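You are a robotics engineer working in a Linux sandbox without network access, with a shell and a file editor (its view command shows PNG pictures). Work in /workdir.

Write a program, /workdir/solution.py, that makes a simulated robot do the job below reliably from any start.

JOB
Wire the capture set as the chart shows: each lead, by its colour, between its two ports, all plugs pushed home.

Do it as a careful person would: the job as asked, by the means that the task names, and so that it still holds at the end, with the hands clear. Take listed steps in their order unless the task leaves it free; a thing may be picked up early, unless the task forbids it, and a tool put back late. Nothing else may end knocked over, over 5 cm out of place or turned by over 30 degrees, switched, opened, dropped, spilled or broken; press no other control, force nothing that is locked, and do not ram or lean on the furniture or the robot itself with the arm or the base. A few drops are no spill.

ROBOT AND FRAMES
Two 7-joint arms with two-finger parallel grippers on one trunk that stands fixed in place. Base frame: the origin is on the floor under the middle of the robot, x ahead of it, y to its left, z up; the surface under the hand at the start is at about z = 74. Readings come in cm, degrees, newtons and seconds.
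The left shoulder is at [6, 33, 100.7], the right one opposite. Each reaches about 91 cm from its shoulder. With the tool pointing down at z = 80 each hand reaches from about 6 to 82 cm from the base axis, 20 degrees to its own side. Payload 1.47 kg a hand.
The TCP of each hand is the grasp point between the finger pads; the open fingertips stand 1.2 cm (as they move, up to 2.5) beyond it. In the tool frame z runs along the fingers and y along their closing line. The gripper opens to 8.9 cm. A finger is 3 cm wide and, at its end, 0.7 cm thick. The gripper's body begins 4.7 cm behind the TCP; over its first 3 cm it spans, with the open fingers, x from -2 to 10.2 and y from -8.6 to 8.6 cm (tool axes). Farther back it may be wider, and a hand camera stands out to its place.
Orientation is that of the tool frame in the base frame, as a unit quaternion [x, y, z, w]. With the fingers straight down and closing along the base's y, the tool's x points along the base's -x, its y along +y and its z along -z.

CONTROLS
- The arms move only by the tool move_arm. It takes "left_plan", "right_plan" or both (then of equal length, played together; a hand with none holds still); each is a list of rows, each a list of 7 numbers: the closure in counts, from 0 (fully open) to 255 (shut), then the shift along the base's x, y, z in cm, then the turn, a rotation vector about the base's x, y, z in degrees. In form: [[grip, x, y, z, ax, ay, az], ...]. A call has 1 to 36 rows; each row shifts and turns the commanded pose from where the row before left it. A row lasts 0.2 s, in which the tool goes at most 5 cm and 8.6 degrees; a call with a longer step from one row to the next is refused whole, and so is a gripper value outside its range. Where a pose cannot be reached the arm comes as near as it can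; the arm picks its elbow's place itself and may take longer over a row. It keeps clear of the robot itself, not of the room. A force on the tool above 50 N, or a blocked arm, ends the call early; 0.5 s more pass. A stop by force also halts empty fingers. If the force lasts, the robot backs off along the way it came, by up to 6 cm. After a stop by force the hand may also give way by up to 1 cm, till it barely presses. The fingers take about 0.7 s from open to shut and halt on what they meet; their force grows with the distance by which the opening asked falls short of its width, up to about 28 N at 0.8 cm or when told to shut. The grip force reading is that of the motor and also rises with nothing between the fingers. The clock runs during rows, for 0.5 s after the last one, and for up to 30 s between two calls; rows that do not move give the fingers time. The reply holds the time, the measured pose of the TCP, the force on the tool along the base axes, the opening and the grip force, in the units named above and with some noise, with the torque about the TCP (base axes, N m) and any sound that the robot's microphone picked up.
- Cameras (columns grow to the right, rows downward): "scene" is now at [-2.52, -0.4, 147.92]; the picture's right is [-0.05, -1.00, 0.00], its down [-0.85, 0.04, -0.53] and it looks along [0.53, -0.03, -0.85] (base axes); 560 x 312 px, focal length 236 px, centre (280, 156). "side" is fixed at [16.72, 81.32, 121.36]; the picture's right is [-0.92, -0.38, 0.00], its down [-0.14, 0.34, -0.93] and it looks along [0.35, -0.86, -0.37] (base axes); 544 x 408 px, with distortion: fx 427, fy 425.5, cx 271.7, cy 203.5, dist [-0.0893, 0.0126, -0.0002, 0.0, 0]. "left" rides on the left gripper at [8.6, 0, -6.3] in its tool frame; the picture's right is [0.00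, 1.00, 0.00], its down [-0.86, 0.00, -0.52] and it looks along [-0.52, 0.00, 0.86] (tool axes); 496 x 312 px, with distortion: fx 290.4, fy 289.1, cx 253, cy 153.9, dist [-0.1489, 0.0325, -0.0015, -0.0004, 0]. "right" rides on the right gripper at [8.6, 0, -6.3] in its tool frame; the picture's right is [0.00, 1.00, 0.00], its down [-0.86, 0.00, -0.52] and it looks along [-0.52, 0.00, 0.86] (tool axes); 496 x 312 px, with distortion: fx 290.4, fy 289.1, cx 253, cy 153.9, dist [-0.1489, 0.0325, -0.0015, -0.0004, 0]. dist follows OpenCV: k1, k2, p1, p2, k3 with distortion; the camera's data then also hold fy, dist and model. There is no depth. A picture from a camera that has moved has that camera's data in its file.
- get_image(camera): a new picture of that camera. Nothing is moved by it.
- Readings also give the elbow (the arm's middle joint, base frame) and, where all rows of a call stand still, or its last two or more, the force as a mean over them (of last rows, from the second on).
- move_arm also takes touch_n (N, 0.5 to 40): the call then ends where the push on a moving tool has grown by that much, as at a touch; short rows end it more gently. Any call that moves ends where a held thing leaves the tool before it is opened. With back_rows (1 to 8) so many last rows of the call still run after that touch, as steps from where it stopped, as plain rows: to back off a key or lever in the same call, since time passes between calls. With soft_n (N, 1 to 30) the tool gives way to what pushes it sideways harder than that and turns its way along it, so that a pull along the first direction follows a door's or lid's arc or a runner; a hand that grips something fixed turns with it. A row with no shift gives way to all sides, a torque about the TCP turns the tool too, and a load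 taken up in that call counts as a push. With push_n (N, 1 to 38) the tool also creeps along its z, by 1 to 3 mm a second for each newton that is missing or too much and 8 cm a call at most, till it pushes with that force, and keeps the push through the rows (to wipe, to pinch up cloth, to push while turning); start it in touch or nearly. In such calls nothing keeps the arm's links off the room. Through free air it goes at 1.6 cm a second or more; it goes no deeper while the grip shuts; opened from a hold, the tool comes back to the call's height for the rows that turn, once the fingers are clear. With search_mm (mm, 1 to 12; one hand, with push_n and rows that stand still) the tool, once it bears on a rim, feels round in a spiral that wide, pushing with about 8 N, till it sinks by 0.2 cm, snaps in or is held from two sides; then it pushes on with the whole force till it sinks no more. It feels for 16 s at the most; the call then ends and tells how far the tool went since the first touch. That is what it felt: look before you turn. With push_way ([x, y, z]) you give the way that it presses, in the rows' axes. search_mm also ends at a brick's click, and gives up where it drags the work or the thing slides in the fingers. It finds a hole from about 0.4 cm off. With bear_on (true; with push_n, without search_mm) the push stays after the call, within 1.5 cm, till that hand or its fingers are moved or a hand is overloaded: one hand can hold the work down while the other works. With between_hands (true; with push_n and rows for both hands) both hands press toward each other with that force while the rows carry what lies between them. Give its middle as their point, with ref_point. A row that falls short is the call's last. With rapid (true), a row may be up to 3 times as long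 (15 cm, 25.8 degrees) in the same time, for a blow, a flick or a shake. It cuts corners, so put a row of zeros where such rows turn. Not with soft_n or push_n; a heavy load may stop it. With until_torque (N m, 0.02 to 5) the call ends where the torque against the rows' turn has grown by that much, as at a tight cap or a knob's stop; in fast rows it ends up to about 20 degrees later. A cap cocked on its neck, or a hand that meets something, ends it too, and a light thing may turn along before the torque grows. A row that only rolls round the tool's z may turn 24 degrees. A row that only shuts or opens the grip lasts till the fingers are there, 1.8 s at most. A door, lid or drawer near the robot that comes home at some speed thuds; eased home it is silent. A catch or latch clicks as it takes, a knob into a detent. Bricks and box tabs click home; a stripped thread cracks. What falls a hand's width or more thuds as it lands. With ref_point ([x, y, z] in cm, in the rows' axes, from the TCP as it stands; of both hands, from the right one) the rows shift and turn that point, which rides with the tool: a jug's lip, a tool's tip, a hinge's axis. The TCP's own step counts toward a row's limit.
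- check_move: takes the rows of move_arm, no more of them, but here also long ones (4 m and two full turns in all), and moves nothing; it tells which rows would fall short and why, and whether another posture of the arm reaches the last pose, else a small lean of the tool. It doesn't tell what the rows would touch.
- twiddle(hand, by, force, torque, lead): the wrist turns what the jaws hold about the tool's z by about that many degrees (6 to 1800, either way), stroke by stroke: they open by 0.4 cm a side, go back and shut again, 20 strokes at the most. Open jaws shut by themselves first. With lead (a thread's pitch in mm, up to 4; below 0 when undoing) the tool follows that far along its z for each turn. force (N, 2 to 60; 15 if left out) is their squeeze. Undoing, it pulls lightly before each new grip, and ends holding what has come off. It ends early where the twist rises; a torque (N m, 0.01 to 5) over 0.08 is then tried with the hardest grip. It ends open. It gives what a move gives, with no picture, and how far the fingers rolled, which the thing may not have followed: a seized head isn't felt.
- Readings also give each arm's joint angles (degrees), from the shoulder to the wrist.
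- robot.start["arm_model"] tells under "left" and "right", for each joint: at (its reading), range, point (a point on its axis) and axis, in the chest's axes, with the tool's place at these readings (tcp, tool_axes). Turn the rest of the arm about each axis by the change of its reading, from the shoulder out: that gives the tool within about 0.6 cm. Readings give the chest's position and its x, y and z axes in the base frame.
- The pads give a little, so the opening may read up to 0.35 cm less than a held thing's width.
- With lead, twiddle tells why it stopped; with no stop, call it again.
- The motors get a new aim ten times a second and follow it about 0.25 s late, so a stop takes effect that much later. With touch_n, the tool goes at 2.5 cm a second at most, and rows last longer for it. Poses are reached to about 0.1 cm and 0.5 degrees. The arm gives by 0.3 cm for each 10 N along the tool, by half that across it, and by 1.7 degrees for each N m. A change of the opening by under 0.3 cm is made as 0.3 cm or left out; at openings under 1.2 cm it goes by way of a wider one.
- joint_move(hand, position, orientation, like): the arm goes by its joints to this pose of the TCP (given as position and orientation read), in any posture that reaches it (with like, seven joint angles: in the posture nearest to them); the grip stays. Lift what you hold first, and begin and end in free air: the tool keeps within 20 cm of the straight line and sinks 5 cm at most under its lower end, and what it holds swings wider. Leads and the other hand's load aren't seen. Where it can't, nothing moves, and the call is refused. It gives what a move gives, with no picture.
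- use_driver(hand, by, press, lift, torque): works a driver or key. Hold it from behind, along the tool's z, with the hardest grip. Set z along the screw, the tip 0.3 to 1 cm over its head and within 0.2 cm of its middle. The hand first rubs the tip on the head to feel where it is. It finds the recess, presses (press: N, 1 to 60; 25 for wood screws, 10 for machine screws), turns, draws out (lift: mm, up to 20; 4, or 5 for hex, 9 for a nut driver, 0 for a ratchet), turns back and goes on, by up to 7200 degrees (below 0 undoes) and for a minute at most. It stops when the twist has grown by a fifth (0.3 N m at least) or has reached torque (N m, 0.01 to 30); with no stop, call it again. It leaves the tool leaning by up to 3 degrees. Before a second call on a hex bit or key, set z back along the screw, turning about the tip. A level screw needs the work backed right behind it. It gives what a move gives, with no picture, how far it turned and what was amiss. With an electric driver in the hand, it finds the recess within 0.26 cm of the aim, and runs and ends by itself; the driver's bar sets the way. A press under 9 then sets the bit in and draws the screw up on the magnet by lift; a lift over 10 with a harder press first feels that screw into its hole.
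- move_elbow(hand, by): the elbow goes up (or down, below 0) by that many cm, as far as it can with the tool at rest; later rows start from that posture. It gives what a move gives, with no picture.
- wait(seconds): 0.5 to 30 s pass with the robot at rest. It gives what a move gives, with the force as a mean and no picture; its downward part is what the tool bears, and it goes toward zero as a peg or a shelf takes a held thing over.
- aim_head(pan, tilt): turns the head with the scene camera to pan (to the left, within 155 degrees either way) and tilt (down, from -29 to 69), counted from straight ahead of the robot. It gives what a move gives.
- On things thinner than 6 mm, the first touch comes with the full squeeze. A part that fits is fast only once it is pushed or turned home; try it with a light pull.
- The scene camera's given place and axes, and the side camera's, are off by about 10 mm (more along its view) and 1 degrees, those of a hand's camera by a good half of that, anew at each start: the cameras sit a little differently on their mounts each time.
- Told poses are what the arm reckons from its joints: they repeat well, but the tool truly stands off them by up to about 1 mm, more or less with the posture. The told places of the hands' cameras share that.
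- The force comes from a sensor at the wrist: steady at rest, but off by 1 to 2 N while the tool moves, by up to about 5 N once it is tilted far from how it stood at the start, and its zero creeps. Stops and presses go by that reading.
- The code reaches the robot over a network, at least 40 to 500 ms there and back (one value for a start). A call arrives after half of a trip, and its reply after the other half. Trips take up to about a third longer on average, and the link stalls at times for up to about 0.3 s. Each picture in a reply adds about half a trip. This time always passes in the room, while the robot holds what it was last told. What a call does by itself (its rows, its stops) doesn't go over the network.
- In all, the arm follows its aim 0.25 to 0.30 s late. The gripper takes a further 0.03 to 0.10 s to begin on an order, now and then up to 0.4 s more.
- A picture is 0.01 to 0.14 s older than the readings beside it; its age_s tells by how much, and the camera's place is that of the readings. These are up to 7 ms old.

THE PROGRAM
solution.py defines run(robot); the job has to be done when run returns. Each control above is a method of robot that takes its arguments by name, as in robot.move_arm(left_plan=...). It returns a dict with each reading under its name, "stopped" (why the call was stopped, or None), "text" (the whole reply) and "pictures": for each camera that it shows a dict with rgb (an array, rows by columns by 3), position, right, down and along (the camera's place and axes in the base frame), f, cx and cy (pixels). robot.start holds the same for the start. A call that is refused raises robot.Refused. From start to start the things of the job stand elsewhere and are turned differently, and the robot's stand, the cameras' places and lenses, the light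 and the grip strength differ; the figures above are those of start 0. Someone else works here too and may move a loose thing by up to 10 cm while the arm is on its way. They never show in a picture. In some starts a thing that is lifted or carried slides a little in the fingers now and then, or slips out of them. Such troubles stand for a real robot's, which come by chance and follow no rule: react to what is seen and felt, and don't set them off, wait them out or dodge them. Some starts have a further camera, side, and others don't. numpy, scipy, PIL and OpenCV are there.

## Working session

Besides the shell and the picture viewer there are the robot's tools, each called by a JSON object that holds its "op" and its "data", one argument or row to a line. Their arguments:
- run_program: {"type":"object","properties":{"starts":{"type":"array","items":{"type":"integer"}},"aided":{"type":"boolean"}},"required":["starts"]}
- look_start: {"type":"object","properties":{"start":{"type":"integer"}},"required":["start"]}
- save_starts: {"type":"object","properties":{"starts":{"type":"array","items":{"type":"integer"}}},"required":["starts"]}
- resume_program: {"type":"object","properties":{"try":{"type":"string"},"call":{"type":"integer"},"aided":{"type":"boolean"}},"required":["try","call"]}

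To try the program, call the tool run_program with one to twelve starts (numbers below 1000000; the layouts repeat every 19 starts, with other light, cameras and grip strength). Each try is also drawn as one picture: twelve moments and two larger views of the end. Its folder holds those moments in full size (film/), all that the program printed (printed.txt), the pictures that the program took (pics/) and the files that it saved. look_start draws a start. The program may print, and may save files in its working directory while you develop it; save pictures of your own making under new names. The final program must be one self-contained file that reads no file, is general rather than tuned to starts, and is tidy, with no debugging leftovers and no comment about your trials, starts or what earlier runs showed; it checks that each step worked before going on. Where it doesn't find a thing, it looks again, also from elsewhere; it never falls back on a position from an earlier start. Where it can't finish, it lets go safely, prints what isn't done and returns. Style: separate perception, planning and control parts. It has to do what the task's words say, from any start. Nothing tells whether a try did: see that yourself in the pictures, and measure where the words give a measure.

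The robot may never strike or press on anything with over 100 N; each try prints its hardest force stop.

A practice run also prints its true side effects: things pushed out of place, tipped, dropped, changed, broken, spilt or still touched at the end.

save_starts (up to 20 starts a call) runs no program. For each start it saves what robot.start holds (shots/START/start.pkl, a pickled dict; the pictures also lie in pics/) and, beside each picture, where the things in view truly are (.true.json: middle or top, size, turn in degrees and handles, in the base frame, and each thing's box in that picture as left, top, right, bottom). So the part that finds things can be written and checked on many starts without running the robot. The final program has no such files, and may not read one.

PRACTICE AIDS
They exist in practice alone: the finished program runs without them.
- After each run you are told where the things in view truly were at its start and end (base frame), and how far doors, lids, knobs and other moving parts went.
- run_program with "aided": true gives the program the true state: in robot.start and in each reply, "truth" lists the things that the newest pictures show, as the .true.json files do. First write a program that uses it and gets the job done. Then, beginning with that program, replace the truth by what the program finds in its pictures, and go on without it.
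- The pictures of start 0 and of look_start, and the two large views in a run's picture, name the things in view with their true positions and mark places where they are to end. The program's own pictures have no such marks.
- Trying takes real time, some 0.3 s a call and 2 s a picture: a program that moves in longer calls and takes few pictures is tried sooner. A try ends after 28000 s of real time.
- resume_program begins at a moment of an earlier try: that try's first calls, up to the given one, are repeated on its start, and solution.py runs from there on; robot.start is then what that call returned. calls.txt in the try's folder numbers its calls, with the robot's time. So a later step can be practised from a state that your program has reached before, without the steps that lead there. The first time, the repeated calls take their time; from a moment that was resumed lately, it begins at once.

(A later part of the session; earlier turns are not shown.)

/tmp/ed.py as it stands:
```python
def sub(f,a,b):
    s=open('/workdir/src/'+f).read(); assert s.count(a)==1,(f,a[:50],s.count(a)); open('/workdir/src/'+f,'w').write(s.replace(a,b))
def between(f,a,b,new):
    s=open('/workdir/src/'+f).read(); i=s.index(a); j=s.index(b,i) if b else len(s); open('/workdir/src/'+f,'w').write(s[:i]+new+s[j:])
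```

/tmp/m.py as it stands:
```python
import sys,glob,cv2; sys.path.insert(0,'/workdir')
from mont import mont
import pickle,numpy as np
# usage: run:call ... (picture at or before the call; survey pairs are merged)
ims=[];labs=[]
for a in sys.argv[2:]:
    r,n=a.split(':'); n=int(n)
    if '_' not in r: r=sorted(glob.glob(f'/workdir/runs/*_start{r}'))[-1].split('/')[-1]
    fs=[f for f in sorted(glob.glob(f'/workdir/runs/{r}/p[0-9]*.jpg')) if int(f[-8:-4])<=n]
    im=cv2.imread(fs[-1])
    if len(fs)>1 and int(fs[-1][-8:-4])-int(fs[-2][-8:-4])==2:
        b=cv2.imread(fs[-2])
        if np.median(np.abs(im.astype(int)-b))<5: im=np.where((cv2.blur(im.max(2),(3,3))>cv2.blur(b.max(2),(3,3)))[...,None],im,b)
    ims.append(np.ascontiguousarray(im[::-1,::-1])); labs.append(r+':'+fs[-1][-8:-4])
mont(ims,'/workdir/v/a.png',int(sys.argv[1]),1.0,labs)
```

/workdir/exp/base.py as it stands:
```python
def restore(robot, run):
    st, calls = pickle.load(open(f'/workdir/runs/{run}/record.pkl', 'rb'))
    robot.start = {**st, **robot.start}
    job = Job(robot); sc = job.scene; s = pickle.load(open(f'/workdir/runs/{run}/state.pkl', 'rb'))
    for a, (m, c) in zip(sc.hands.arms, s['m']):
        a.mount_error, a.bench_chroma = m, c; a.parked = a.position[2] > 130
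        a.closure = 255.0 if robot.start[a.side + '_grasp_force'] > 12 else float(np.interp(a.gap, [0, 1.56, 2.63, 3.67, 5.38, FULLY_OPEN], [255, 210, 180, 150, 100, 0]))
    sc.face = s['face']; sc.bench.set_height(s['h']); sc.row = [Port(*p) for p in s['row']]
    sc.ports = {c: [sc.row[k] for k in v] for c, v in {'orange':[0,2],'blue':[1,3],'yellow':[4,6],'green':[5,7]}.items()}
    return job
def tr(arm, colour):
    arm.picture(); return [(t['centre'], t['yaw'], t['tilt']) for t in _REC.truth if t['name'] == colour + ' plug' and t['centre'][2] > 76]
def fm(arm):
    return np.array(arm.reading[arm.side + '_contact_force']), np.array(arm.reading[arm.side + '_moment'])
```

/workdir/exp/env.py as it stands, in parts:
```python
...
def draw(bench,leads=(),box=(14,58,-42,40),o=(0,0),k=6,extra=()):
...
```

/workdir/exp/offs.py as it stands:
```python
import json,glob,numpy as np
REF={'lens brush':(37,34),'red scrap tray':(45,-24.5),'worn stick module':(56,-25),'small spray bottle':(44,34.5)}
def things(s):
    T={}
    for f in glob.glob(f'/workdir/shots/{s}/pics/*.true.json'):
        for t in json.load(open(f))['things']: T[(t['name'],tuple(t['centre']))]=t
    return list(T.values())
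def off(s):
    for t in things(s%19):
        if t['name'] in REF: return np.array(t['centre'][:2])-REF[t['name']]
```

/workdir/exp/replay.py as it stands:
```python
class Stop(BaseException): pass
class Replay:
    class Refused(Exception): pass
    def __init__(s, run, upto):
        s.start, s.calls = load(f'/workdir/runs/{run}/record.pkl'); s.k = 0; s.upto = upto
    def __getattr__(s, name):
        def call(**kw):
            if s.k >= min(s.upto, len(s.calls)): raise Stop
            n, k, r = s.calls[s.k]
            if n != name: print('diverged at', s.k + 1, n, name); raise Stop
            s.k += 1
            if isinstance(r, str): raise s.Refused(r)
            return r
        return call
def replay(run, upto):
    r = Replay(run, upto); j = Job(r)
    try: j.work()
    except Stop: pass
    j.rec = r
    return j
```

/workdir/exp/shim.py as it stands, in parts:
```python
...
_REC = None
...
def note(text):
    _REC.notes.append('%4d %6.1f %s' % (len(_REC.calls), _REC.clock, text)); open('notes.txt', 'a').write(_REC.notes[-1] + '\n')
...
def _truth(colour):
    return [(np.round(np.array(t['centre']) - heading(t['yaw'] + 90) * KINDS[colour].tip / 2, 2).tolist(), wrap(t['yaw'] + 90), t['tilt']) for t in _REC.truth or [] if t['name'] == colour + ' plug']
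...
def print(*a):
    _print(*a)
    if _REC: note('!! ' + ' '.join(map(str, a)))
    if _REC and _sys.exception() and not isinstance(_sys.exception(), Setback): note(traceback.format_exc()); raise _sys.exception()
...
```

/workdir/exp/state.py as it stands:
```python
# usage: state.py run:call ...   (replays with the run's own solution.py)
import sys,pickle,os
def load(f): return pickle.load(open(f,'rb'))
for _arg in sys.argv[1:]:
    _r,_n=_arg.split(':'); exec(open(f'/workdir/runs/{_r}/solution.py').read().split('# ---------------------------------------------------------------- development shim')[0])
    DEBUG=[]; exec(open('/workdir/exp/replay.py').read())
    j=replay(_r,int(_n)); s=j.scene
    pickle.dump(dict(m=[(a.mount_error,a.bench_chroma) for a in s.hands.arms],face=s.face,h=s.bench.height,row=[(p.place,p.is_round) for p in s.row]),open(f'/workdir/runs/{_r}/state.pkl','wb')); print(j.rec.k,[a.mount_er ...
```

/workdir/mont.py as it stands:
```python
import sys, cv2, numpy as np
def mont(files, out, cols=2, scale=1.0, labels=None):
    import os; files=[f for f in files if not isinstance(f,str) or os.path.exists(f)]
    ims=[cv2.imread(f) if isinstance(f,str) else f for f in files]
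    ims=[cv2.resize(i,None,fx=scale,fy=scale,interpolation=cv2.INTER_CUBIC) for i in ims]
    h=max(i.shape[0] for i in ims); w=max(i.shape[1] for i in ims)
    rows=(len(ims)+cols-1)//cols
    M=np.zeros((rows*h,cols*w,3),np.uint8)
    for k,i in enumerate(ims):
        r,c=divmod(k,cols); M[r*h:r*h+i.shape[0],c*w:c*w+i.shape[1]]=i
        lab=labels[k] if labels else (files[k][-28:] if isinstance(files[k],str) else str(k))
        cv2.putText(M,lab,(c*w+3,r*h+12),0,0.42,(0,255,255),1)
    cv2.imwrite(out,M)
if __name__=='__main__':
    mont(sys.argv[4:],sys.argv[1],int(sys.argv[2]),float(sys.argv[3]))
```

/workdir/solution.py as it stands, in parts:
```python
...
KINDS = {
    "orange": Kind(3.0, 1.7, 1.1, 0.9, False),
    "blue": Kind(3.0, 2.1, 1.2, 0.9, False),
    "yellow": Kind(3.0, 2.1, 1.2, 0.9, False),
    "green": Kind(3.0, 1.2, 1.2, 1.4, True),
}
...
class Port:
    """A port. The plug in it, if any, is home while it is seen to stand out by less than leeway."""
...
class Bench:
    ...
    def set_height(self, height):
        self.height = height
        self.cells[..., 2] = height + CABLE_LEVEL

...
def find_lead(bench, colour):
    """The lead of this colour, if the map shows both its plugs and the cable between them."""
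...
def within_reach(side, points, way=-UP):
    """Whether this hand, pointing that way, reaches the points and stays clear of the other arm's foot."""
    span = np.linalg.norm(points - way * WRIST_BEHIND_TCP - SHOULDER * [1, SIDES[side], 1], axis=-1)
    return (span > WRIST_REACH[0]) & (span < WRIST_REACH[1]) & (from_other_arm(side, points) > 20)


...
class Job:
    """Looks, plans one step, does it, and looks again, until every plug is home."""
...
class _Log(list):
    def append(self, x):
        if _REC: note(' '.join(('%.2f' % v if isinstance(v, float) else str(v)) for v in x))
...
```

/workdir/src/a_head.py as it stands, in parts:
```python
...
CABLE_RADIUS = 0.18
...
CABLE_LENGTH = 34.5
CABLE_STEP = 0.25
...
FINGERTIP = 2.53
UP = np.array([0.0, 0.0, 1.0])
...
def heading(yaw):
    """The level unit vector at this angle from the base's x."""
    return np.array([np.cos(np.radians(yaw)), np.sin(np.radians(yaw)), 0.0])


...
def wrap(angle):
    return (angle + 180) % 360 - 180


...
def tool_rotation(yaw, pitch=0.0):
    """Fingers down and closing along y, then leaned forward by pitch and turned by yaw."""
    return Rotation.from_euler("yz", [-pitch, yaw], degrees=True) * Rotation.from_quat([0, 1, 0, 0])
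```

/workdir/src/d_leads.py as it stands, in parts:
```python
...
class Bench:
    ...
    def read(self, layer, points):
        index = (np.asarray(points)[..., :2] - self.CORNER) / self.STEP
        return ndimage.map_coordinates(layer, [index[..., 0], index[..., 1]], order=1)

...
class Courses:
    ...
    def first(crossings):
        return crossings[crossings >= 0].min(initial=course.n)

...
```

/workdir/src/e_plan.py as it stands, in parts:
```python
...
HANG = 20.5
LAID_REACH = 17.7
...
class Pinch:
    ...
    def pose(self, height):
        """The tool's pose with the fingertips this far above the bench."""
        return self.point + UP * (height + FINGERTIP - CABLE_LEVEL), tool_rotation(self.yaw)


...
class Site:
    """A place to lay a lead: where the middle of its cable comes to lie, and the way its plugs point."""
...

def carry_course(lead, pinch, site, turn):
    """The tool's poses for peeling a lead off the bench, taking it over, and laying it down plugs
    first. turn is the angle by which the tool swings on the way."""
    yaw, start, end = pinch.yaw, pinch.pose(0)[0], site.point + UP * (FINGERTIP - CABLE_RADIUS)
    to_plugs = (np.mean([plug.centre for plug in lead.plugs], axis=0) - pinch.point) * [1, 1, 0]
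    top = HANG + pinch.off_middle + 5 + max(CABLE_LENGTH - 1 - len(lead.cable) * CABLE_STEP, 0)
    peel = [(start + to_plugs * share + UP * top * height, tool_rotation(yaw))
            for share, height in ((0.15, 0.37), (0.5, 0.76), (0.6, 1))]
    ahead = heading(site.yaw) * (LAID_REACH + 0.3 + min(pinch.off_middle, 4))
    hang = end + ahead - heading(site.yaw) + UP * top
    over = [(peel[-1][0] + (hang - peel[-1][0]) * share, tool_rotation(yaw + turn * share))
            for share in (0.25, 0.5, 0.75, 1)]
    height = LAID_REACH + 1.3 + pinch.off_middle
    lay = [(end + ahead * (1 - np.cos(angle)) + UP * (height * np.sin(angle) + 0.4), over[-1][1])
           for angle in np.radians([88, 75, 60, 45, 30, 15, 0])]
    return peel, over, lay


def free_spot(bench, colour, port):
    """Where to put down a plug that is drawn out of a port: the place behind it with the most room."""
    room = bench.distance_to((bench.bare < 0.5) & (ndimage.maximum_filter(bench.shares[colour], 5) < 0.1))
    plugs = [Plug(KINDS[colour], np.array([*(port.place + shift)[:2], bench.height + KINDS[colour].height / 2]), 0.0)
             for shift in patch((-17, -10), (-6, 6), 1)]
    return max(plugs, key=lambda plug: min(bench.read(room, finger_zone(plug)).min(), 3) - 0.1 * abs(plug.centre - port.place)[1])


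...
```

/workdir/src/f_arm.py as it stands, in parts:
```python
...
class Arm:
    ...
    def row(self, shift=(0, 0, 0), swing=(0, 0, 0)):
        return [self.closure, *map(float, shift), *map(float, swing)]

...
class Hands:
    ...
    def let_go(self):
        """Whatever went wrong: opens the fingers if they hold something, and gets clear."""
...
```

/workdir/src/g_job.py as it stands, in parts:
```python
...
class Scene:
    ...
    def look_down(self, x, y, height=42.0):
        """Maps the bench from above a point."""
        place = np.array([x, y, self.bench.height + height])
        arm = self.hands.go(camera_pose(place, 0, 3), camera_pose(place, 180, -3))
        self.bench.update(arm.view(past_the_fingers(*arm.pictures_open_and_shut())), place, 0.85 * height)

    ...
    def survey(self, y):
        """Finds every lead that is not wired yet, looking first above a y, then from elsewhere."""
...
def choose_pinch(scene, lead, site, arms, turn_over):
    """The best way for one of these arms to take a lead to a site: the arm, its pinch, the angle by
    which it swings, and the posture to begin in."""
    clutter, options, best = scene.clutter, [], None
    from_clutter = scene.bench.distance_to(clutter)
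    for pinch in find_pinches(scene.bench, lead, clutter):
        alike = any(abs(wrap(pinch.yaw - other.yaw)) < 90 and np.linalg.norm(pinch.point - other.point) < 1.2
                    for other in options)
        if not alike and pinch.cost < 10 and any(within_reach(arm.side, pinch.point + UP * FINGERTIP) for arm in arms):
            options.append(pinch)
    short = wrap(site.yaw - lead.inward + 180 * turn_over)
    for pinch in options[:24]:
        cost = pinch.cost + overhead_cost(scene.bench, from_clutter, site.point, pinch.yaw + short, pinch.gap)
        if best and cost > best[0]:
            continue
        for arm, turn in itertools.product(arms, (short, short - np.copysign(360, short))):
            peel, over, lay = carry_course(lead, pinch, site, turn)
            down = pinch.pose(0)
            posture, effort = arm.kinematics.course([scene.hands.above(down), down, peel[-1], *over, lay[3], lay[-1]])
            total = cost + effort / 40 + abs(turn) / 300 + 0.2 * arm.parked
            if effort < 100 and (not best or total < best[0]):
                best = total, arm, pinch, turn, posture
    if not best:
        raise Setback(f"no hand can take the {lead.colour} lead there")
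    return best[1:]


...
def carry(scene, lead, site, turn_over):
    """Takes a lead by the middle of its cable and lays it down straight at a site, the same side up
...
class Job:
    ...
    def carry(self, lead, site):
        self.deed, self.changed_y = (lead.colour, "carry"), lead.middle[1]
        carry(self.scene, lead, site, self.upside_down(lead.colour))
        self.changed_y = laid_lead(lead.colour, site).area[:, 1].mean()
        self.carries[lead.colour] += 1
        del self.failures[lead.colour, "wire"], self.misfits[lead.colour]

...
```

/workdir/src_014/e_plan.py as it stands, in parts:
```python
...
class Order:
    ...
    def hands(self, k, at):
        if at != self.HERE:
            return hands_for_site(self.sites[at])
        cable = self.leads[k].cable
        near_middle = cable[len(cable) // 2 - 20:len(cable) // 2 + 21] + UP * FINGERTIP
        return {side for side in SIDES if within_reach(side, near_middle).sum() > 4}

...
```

View /workdir/v/a.png

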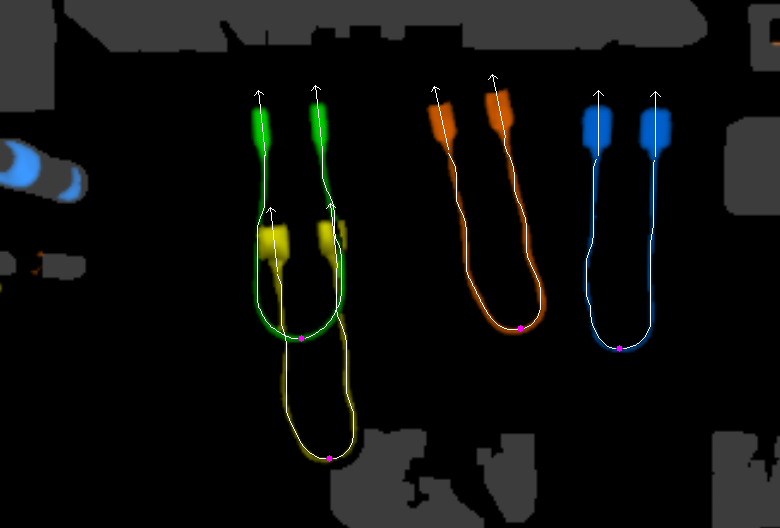

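```bash
cd /workdir && python3 - <<'E'
import pickle
for run,ns in (('024_start29',(431,666,667,668,669,671,673,674,719)),('024_start33',(297,))):
    st,calls=pickle.load(open(f'runs/{run}/record.pkl','rb'))
    for n in ns:
        name,k,r=calls[n-1]; s='left' if 'left_plan' in k or k.get('hand')=='left' else 'right'
        if name=='get_image': continue
        print(run,n,name,r[s+'_joint angles'],r[s+'_position'],r[s+'_orientation'],k.get('like',''), len(k.get(s+'_plan',[]))); print('   ',[l[:260] for l in r['text'].splitlines() if not l.startswith(('left_','right_','chest','head','clock')) and 'joints allow' not in l])
E
python3 exp/calls.py 024_start29 660 676 | cut -c1-200; cat exp/calls.py
```

```text
024_start29 431 move_arm [35.1, 11.0, 3.9, 143.2, -10.2, 21.8, -136.1] [38.67, -6.68, 76.92] [-0.037, 0.998, 0.001, 0.046]  4
    ["stopped in row 4 (right hand): the force on the tool changed by as much as was asked; the commanded pose now lies on the row's line, as far along as the tool got"]
024_start29 666 joint_move [-4.4, -15.9, -10.7, 58.6, -4.1, 136.6, -127.8] [26.95, -42.05, 135.98] [0.574, 0.819, 0.002, 0.004] [-5.620173600307813, -15.38744661341818, -10.000000000000037, 58.03142528094633, -3.8824983147097885, 137.07491759421023, -128.11050437997926] 0
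    []
024_start29 667 joint_move [46.4, 18.2, -7.4, 100.1, -3.0, 62.2, -85.1] [49.64, -1.06, 92.9] [-0.455, 0.889, 0.021, 0.038] [48.60152420792551, 18.256110526088143, -9.999999999999998, 100.28672757328394, -2.1141259745828607, 61.990050769925205, -85.91667991305123] 0
    []
024_start29 668 move_arm [45.6, 22.2, -6.6, 105.2, -3.1, 53.0, -85.0] [49.63, -1.04, 86.64] [-0.451, 0.891, 0.02, 0.039]  4
    []
024_start29 669 move_arm [45.6, 22.2, -6.6, 105.2, -3.1, 53.0, -85.0] [49.64, -1.05, 86.67] [-0.451, 0.891, 0.019, 0.039]  2
    []
024_start29 671 move_arm [46.4, 2.2, -6.0, 136.1, -7.1, 42.1, -80.0] [39.22, 6.57, 84.68] [-0.456, 0.889, 0.018, 0.04]  6
    []
024_start29 673 move_arm [45.8, 10.4, -5.3, 138.3, -7.8, 32.1, -81.0] [38.89, 6.41, 78.67] [-0.436, 0.899, 0.021, 0.039]  4
    []
024_start29 674 move_arm [45.6, 12.6, -5.1, 138.4, -8.1, 29.6, -80.5] [38.87, 6.4, 77.23] [-0.436, 0.899, 0.021, 0.039]  4
    ["stopped in row 4 (left hand): the force on the tool changed by as much as was asked; the commanded pose now lies on the row's line, as far along as the tool got"]
024_start29 719 move_arm [45.3, 13.1, -4.8, 138.0, -7.8, 29.0, -82.4] [39.17, 6.09, 77.21] [-0.423, 0.905, 0.017, 0.039]  4
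    ["stopped in row 4 (left hand): the force on the tool changed by as much as was asked; the commanded pose now lies on the row's line, as far along as the tool got"]
024_start33 297 move_arm [64.8, 24.5, 7.4, 116.7, -4.9, 39.0, -15.6] [22.17, 16.44, 78.76] [0.701, 0.713, 0.001, 0.001]  28
    ['stopped in row 27 (right hand): the held thing left the tool; the commanded pose is now the measured one']
660 m r 2 32.5 8.8 95.8 yaw 180 pitch -34 roll 0 g 8.87 | j 61 -2 7 127 -42 50 96 | e 7 -29 130  
661 img right
662 j r 0 40.7 -15.2 96.2 yaw 0 pitch -28 roll 0 g 8.87 | j 20 6 1 109 10 91 -161 | e 14 -30 129 like 21 6 0 109 10 91 -161 
663 img right
664 m r 2 40.7 -15.2 96.2 yaw 0 pitch -28 roll 0 g 0.00 | j 20 6 1 109 10 91 -161 | e 14 -30 129  
665 img right
666 j r 0 26.9 -42.0 136.0 yaw -70 pitch 0 roll 0 g 0.00 | j -4 -16 -11 59 -4 137 -128 | e 3 -34 130 like -6 -15 -10 58 -4 137 -128 
667 j l 0 49.6 -1.1 92.9 yaw 54 pitch 5 roll 0 g 8.87 | j 46 18 -7 100 -3 62 -85 | e 16 23 127 like 49 18 -10 100 -2 62 -86 
668 m l 4 49.6 -1.0 86.6 yaw 54 pitch 5 roll 0 g 8.87 | j 46 22 -7 105 -3 53 -85 | e 18 22 126  
669 m l 2 49.6 -1.1 86.7 yaw 54 pitch 5 roll -0 g 3.28 | j 46 22 -7 105 -3 53 -85 | e 18 22 126  
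670 img left
671 m l 6 39.2 6.6 84.7 yaw 54 pitch 5 roll -0 g 3.28 | j 46 2 -6 136 -7 42 -80 | e 11 29 130  
672 img left
673 m l 4 38.9 6.4 78.7 yaw 52 pitch 5 roll 0 g 3.28 | j 46 10 -5 138 -8 32 -81 | e 14 26 129  
674 m l 4 38.9 6.4 77.2 yaw 52 pitch 5 roll 0 g 3.28 | j 46 13 -5 138 -8 30 -80 | e 14 25 128   4 (left hand): the force on the tool changed by as much as w
675 m l 1 38.9 6.4 77.2 yaw 52 pitch 5 roll 0 g 3.28 | j 46 13 -5 138 -8 30 -81 | e 14 25 128  
676 m l 8 38.8 6.4 93.0 yaw 52 pitch 5 roll -0 g 3.28 | j 45 -6 -3 130 -6 56 -83 | e 8 32 130  
exec(open('/workdir/exp/env.py').read())
run,a,b=sys.argv[1],int(sys.argv[2]),int(sys.argv[3])
st,calls=load(f'/workdir/runs/{run}/record.pkl')
r1=lambda v:' '.join('%.1f'%x for x in v); r0=lambda v:' '.join('%.0f'%x for x in v)
def eul(q):
    R=Rotation.from_quat(q)*Rotation.from_quat([0,1,0,0]).inv(); p,x,y=R.as_euler('yxz',degrees=True); return 'yaw %.0f pitch %.0f roll %.0f'%(y,-p,x)
for i in range(a-1,min(b,len(calls))):
    n,k,r=calls[i]
    if n=='get_image': print(i+1,'img',k['camera']); continue
    h=k.get('hand') or ('left' if 'left_plan' in k else 'right')
    if isinstance(r,str): print(i+1,n,h,r1(k['position']),eul(k['orientation']),'like',r0(k['like']),'REF',r[:60]); continue
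    if n=='check_move': print(i+1,'check',r['text'][-260:].replace('\n',' ')); continue
    print(i+1,n[0],h[0],len(k.get(h+'_plan',[])),r1(r[h+'_position']),eul(r[h+'_orientation']),'g %.2f'%r[h+'_finger_gap'],'| j',r0(r[h+'_joint angles']),'| e',r0(r[h+'_elbow']),('like '+r0(k['like'])) if 'like' in k else '',(r['stopped'] or '')[14:75])
```

```bash
cd /workdir && cat > /tmp/e.py <<'E'
exec(open('/tmp/ed.py').read())
between('e_plan.py','def carry_course(','def free_spot','''LEAST_SLANT = 50


def swing_to(site, lead, pinch):
    """The angle by which the tool has to swing for laying a lead at a site. The cable is always laid
    down across the pinch, or the lead would be left standing on edge."""
    slant = wrap(lead.inward - pinch.yaw)
    return wrap(site.yaw - pinch.yaw - np.copysign(np.clip(abs(slant), LEAST_SLANT, 180 - LEAST_SLANT), slant))


def carry_course(lead, pinch, site, turn):
    """The tool's poses for peeling a lead off the bench, taking it over, and laying it down plugs
    first. turn is the angle by which the tool swings on the way."""
    yaw, start = pinch.yaw, pinch.pose(0)[0]
    to_plugs = (np.mean([plug.centre for plug in lead.plugs], axis=0) - pinch.point) * [1, 1, 0]
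    top = HANG + pinch.off_middle + 5 + max(CABLE_LENGTH - 1 - len(lead.cable) * CABLE_STEP, 0)
    peel = [(start + to_plugs * share + UP * top * height, tool_rotation(yaw))
            for share, height in ((0.15, 0.37), (0.5, 0.76), (0.6, 1))]
    up_the_leg = 0.75 * max(pinch.off_middle - 1.5, 0)
    end = site.point + heading(site.yaw) * up_the_leg + UP * (FINGERTIP - CABLE_RADIUS)
    ahead = heading(site.yaw) * (LAID_REACH + 0.3 - up_the_leg)
    hang = end + ahead - heading(site.yaw) + UP * top
    over = [(peel[-1][0] + (hang - peel[-1][0]) * share, tool_rotation(yaw + turn * share))
            for share in (0.25, 0.5, 0.75, 1)]
    height = LAID_REACH + 1.3
    lay = [(end + ahead * (1 - np.cos(angle)) + UP * (height * np.sin(angle) + 0.4), over[-1][1])
           for angle in np.radians([88, 75, 60, 45, 30, 15, 0])]
    return peel, over, lay


''')
sub('g_job.py','''    short = wrap(site.yaw - lead.inward + 180 * turn_over)
    for pinch in options[:24]:
''','''    for pinch in options[:24]:
        short = swing_to(site, lead, pinch)
''')
E
python3 /tmp/e.py; python3 exp/state.py 024_start24:70 024_start37:70 024_start21:70 024_start29:70 024_start19:70 024_start35:70; cat > exp/e1.py <<'E'
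def _run(robot):
    global LEAST_SLANT, find_pinches
    job = restore(robot, '024_start24'); sc = job.scene
    sc.hands.arms[0].mount_error = None
    sc.look_down(sc.face - 19, sc.row[-1].place[1] - 12); sc.survey(25)
    site = Site(np.array([sc.face - 27, 4.0, sc.bench.height + .18]), 0.0)
    fp = find_pinches
    def show(tag):
        sc.survey(4); note(tag + ' ' + str(_truth('yellow')) + str([t['top_z'] for t in _REC.truth if t['name'] == 'yellow lead']))
    for d, slant in ((0, 50), (4, 50), (7, 50), (10, 50), (4, 75), (7, 75), (10, 75), (7, 35)):
        LEAST_SLANT = slant
        try:
            find_pinches = lambda *a: [replace(p, cost=p.cost - 0.4 * d) for p in fp(*a) if p.off_middle >= d]
            carry(sc, sc.leads['yellow'], site, False); show('TRIAL %s %s' % (d, slant))
            find_pinches = fp
            for _ in range(2):
                carry(sc, sc.leads['yellow'], site, False); show('reset')
                if max(abs(wrap(p.yaw)) for p in sc.leads['yellow'].plugs) < 25: break
        except Setback as e:
            note('!! %s' % e); sc.hands.let_go(); show('after setback')
E
./build.sh "exp/base.py exp/e1.py"
```

```text
70 [True, True]
70 [True, True]
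70 [True, True]
70 [True, True]
70 [True, True]
70 [True, True]
1948 solution.py
```

{"op": "resume_program", "data": {
  "try": "024_start24",
  "call": 100,
  "aided": true
}}

```text
start 24: the program ran to its end; ended at 1178 s after 470 calls; force stops 0; side effects: none; picture: runs/025_start24/film.png
truly, at the start (base frame, cm): orange lead middle [30.1, 0.5, 74.3]; orange plug middle [38.2, 8.7, 74.5], turned -57.0 degrees; orange plug middle [40.8, 4.6, 74.5], turned -57.0 degrees; blue lead middle [30.1, -8.4, 74.3]; blue plug middle [41.6, -6.6, 74.6], turned -91.0 degrees; blue plug middle [41.2, -11.2, 74.6], turned -97.0 degrees; yellow lead middle [31.0, 34.9, 74.3]; yellow plug middle [42.5, 33.8, 74.6], turned -107.0 degrees; yellow plug middle [41.1, 29.2, 74.6], turned -107.0 degrees; green lead middle [34.4, 16.4, 74.3]; green plug middle [43.9, 23.3, 74.6], turned -66.0 degrees; green plug middle [45.9, 19.0, 74.6], turned -66.0 degrees; small spray bottle middle [39.0, 39.5, 79.3], turned -90.0 degrees; lens brush middle [32.0, 39.0, 78.4], turned -90.0 degrees; caddy middle [54.5, 52.2, 75.4], turned -90.0 degrees; worn stick module middle [51.0, -20.0, 76.0], turned -90.0 degrees
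truly, at the end (base frame, cm): orange lead middle [28.6, 20.3, 74.3]; orange plug middle [40.2, 25.8, 74.5], turned -82.0 degrees; orange plug middle [39.3, 16.5, 74.5], turned -84.0 degrees; blue lead middle [30.1, -8.7, 74.3]; blue plug middle [41.6, -6.7, 74.6], turned -84.0 degrees; blue plug middle [41.2, -11.2, 74.6], turned -97.0 degrees; yellow lead middle [28.3, 4.8, 74.5]; yellow plug middle [39.8, 0.5, 74.6], turned 108.0 degrees; yellow plug middle [35.7, 9.1, 74.6], turned 33.0 degrees; green lead middle [26.6, -23.1, 74.3]; green plug middle [31.9, -34.3, 74.6], turned -178.0 degrees; green plug middle [22.3, -34.7, 74.6], turned -177.0 degrees; red scrap tray middle [40.0, -19.5, 75.0], turned -90.0 degrees; worn stick module middle [51.0, -20.0, 76.0], turned -90.0 degrees; pink parts holder middle [51.0, -20.0, 74.5], turned -90.0 degrees; wiring chart middle [77.0, 10.7, 92.8], turned -88.0 degrees
end 1178.0 470
```

```bash
cd /workdir; grep -E "TRIAL|reset|pinch|!!|after|Error" runs/025_start24/notes.txt | cut -c1-4,12-170; python3 /tmp/m.py 3 $(grep -E "TRIAL|after" runs/025_start24/notes.txt | awk '{printf "025_start24:%s ",$1}')
```

```text
  16 pinch left [31.98 31.92 74.27] 163.12 1.40 10.75 4.08 -33.12
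  33 TRIAL 0 50 [([40.46, 6.91, 75.0], -14.0, 90), ([34.38, -3.67, 75.2], 22.0, 80)][78.9]
  42 !! there is no steady place to take the cable
  48 after setback [([40.46, 6.91, 75.0], -14.0, 90), ([34.38, -3.67, 75.2], 22.0, 80)][78.9]
  51 pinch left [27.62  6.22 74.27] 144.53 1.40 7.00 0.96 -14.53
  68 TRIAL 4 50 [([39.65, 7.16, 74.6], 175.0, 91), ([31.01, -1.65, 74.6], 91.0, 90)][75.2]
  71 pinch left [30.71  5.56 74.27] 98.00 1.80 13.25 5.04 32.00
  88 reset [([38.61, 7.08, 74.8], -157.0, 96), ([35.62, -1.89, 74.6], 119.0, 89)][74.9]
  91 pinch left [20.8   4.79 74.27] -89.38 2.20 0.00 -0.19 3.34
 107 reset [([41.05, -1.55, 74.6], 173.0, 90), ([38.85, 6.22, 74.6], 142.0, 90)][74.8]
 110 pinch left [27.29  9.06 74.27] 25.23 2.20 7.25 -0.33 24.77
 126 TRIAL 7 50 [([41.5, 4.31, 74.6], -152.0, 90), ([39.14, 6.4, 74.6], 167.0, 90)][74.8]
 129 pinch left [23.51 -1.51 74.27] 111.32 2.20 0.25 -0.13 -25.72
 145 reset [([41.15, -0.71, 74.6], 179.0, 90), ([38.86, 7.83, 74.6], 143.0, 90)][74.7]
 148 pinch left [22.65  3.89 74.27] 276.91 2.20 0.00 -0.32 -3.41
 164 reset [([41.25, -1.34, 74.6], 175.0, 90), ([38.33, 7.5, 74.6], 138.0, 90)][74.7]
 167 pinch left [31.15 -0.13 74.27] 175.15 2.20 10.00 -0.43 -45.15
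 184 TRIAL 10 50 [([37.25, -2.18, 74.6], 142.0, 90), ([37.37, 7.06, 74.6], 99.0, 90)][75.2]
 187 pinch left [23.78 12.17 74.27] 258.68 2.20 0.25 -0.22 21.16
 203 reset [([40.84, -0.32, 74.6], -170.0, 90), ([37.93, 7.9, 74.6], 138.0, 90)][75.2]
 206 pinch left [22.55  3.91 74.27] 101.66 2.20 0.00 -0.34 -6.23
 222 reset [([40.34, -0.42, 74.6], -170.0, 90), ([38.24, 7.5, 74.6], 139.0, 90)][75.2]
 225 pinch left [24.51  0.95 74.27] 146.63 2.20 4.00 -0.42 -41.63
 241 TRIAL 4 75 [([38.03, -4.32, 74.6], 164.0, 90), ([41.93, 3.61, 74.6], 121.0, 90)][75.2]
 244 pinch left [25.19  8.17 74.27] 59.74 2.20 0.00 -0.35 35.71
 261 reset [([40.72, 2.26, 74.6], -159.0, 90), ([38.14, 8.0, 74.6], 139.0, 90)][75.2]
 268 pinch left [22.68  3.87 74.27] 280.45 2.20 0.00 -0.34 -4.44
 284 reset [([40.24, 0.2, 74.6], -167.0, 90), ([38.43, 7.4, 74.6], 138.0, 90)][75.2]
 295 pinch left [26.93  8.84 74.27] 36.07 2.20 7.00 -0.41 38.93
 311 TRIAL 7 75 [([39.1, 2.64, 74.6], -131.0, 90), ([35.65, 11.72, 74.6], -178.0, 90)][75.2]
 314 pinch left [23.47 -1.45 74.27] -92.38 2.20 0.00 -0.30 -2.09
 331 reset [([40.13, 2.05, 74.6], -161.0, 90), ([37.0, 9.36, 74.6], 131.0, 90)][75.2]
 334 pinch left [22.39  3.8  74.27] 270.54 2.20 0.00 -0.31 1.98
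 350 reset [([40.13, 1.12, 74.6], -164.0, 90), ([36.78, 9.25, 74.6], 128.0, 90)][75.2]
 357 pinch left [30.22 -0.81 74.27] 175.64 2.20 10.00 -0.45 -70.64
 374 TRIAL 10 75 [([35.06, -4.16, 74.6], 126.0, 90), ([43.28, 4.85, 74.6], 87.0, 90)][75.3]
 377 pinch left [28.88 12.96 74.27] 50.70 2.20 1.00 0.07 54.30
 393 reset [([40.33, 1.12, 74.6], -164.0, 90), ([36.32, 9.01, 74.6], 119.0, 90)][75.3]
 396 pinch left [22.71  4.68 74.27] 100.09 2.20 0.00 -0.36 -2.18
 412 reset [([39.63, 0.34, 74.6], -162.0, 90), ([36.27, 9.14, 74.6], 127.0, 90)][75.3]
 415 pinch left [26.65  8.98 74.27] 45.59 2.20 7.00 -0.43 4.43
 431 TRIAL 7 35 [([36.5, 3.1, 74.6], -117.0, 90), ([37.88, 5.85, 74.6], 147.0, 90)][75.3]
 434 pinch left [22.78 -1.42 74.27] 99.55 2.20 0.25 -0.26 -1.50
 450 reset [([39.63, 0.34, 74.6], -162.0, 90), ([36.25, 8.62, 74.6], 123.0, 90)][75.3]
 453 pinch left [22.28  4.17 74.27] 275.88 2.20 0.00 -0.33 3.58
 470 reset [([40.23, 0.64, 74.6], -162.0, 90), ([35.95, 8.72, 74.6], 123.0, 90)][75.3]
```

View /workdir/v/a.png

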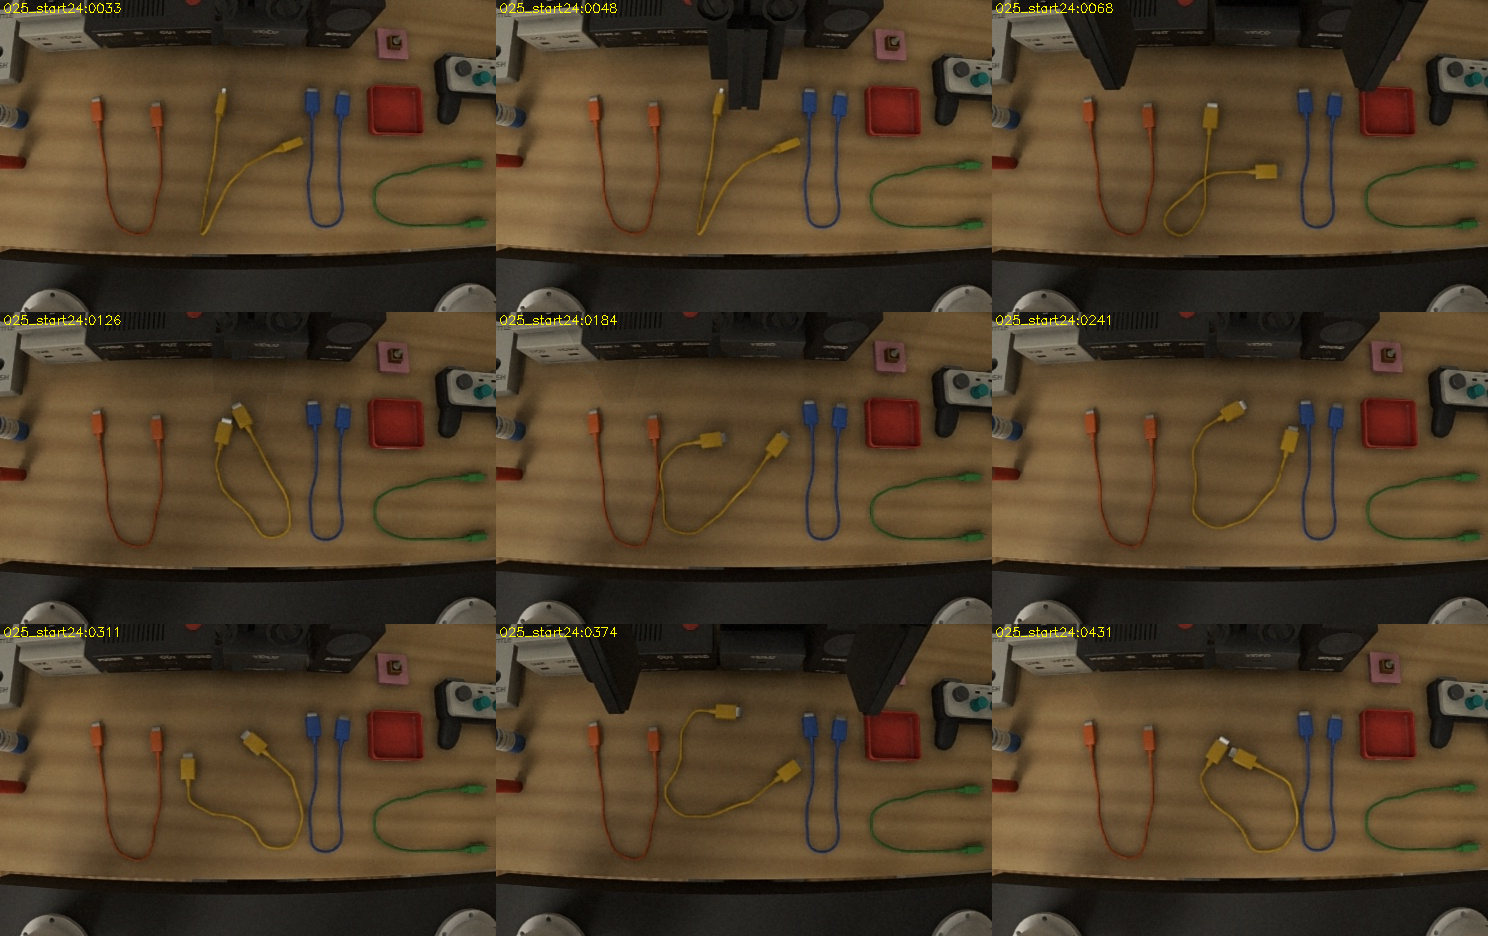

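```bash
cd /workdir && cat > /tmp/lay.py <<'E'
exec(open('/workdir/exp/env.py').read())
import pickle
np.set_printoptions(precision=2,suppress=True,linewidth=200)
runs=['024_start%d'%s for s in (19,21,23,24,26,29,30,31,33,34,35,37)]+['020_start1','020_start8']
out={}
for run in runs:
    g={}; exec(open(f'/workdir/runs/{run}/solution.py').read().split('# ---------------------------------------------------------------- development shim')[0],g); g['DEBUG']=[]; g['load']=load
    exec(open('/workdir/exp/replay.py').read(),g)
    first=[l.split() for l in open(f'/workdir/runs/{run}/notes.txt') if '==' in l][0]
    keep={}
    O=g['Order']
    def best(self): keep['j']=1; raise g['Stop']
    O.best=best
    j=g['replay'](run,int(first[0])+1); sc=j.scene
    out[run]=dict(shares=sc.bench.shares,bare=sc.bench.bare,h=sc.bench.height,face=sc.face,row=[(p.place,p.is_round) for p in sc.row],cross=sc.crossings,start={k:v for k,v in j.rec.start.items() if k!='pictures'})
    print(run,j.rec.k,len(sc.leads),sc.crossings,flush=True)
pickle.dump(out,open('/workdir/exp/layouts.pkl','wb'))
E
python3 /tmp/lay.py; cat > exp/scenes.py <<'E'
exec(open('/workdir/exp/env.py').read())
np.set_printoptions(precision=2,suppress=True,linewidth=200)
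LAY=load('/workdir/exp/layouts.pkl')
class Dummy:
    class Refused(Exception): pass
def job_of(run):
    d=LAY[run]; r=Dummy(); r.start=d['start']; j=Job(r); sc=j.scene
    sc.bench.shares={c:v.copy() for c,v in d['shares'].items()}; sc.bench.bare=d['bare'].copy(); sc.bench.set_height(d['h']); sc.face=d['face']
    sc.row=[Port(*p) for p in d['row']]; sc.ports={c:[sc.row[k] for k in v] for c,v in CH.items()}; sc.crossings=dict(d['cross'])
    sc.leads={c:find_lead(sc.bench,c) for c in KINDS}
    return j
E
cat > /tmp/r.py <<'E'
exec(open('/workdir/exp/scenes.py').read())
ims=[]
for run in LAY:
    sc=job_of(run).scene; o=(sc.face-55,sc.row[0].place[1]-28.45)
    im=draw(sc.bench,sc.leads.values(),box=(18,58,-32,42),o=o,k=7)
    y,x=np.meshgrid(np.arange(42,-32,-1/7)+o[1],np.arange(58,18,-1/7)+o[0]); P=np.dstack([x,y,0*x+76.6])
    ok=(within_reach('left',P)|within_reach('right',P))&(x>sc.face-30.5)
    im[~ok]=im[~ok]//2+np.array([40,0,50],np.uint8); ims.append(im)
mont(ims,'/workdir/v/a.png',3,1.0,[r+' L%d'%(int(r.split('start')[1])%19) for r in LAY])
E
python3 /tmp/r.py
```

```text
024_start19 63 4 {('green', 'yellow'): set()}
024_start21 58 4 {('green', 'orange'): {('green', 'orange')}}
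024_start23 64 4 {('blue', 'orange'): set(), ('green', 'yellow'): {('green', 'yellow')}}
024_start24 60 4 {}
024_start26 60 4 {('green', 'yellow'): {('green', 'yellow')}}
024_start29 58 4 {('green', 'orange'): {('green', 'orange')}}
024_start30 54 4 {('green', 'orange'): {('green', 'orange')}}
024_start31 65 4 {('blue', 'orange'): {('blue', 'orange')}, ('green', 'yellow'): {('green', 'yellow')}}
024_start33 62 4 {('blue', 'orange'): {('orange', 'blue')}, ('green', 'yellow'): set()}
024_start34 64 4 {('blue', 'orange'): {('orange', 'blue')}, ('green', 'orange'): {('orange', 'green')}}
024_start35 58 4 {('green', 'yellow'): {('yellow', 'green')}}
024_start37 65 4 {('green', 'orange'): {('orange', 'green'), ('green', 'orange')}, ('green', 'yellow'): {('yellow', 'green')}, ('orange', 'yellow'): {('orange', 'yellow')}}
020_start1 50 4 {}
020_start8 58 4 {('green', 'orange'): {('orange', 'green')}, ('green', 'yellow'): {('yellow', 'green')}}
```

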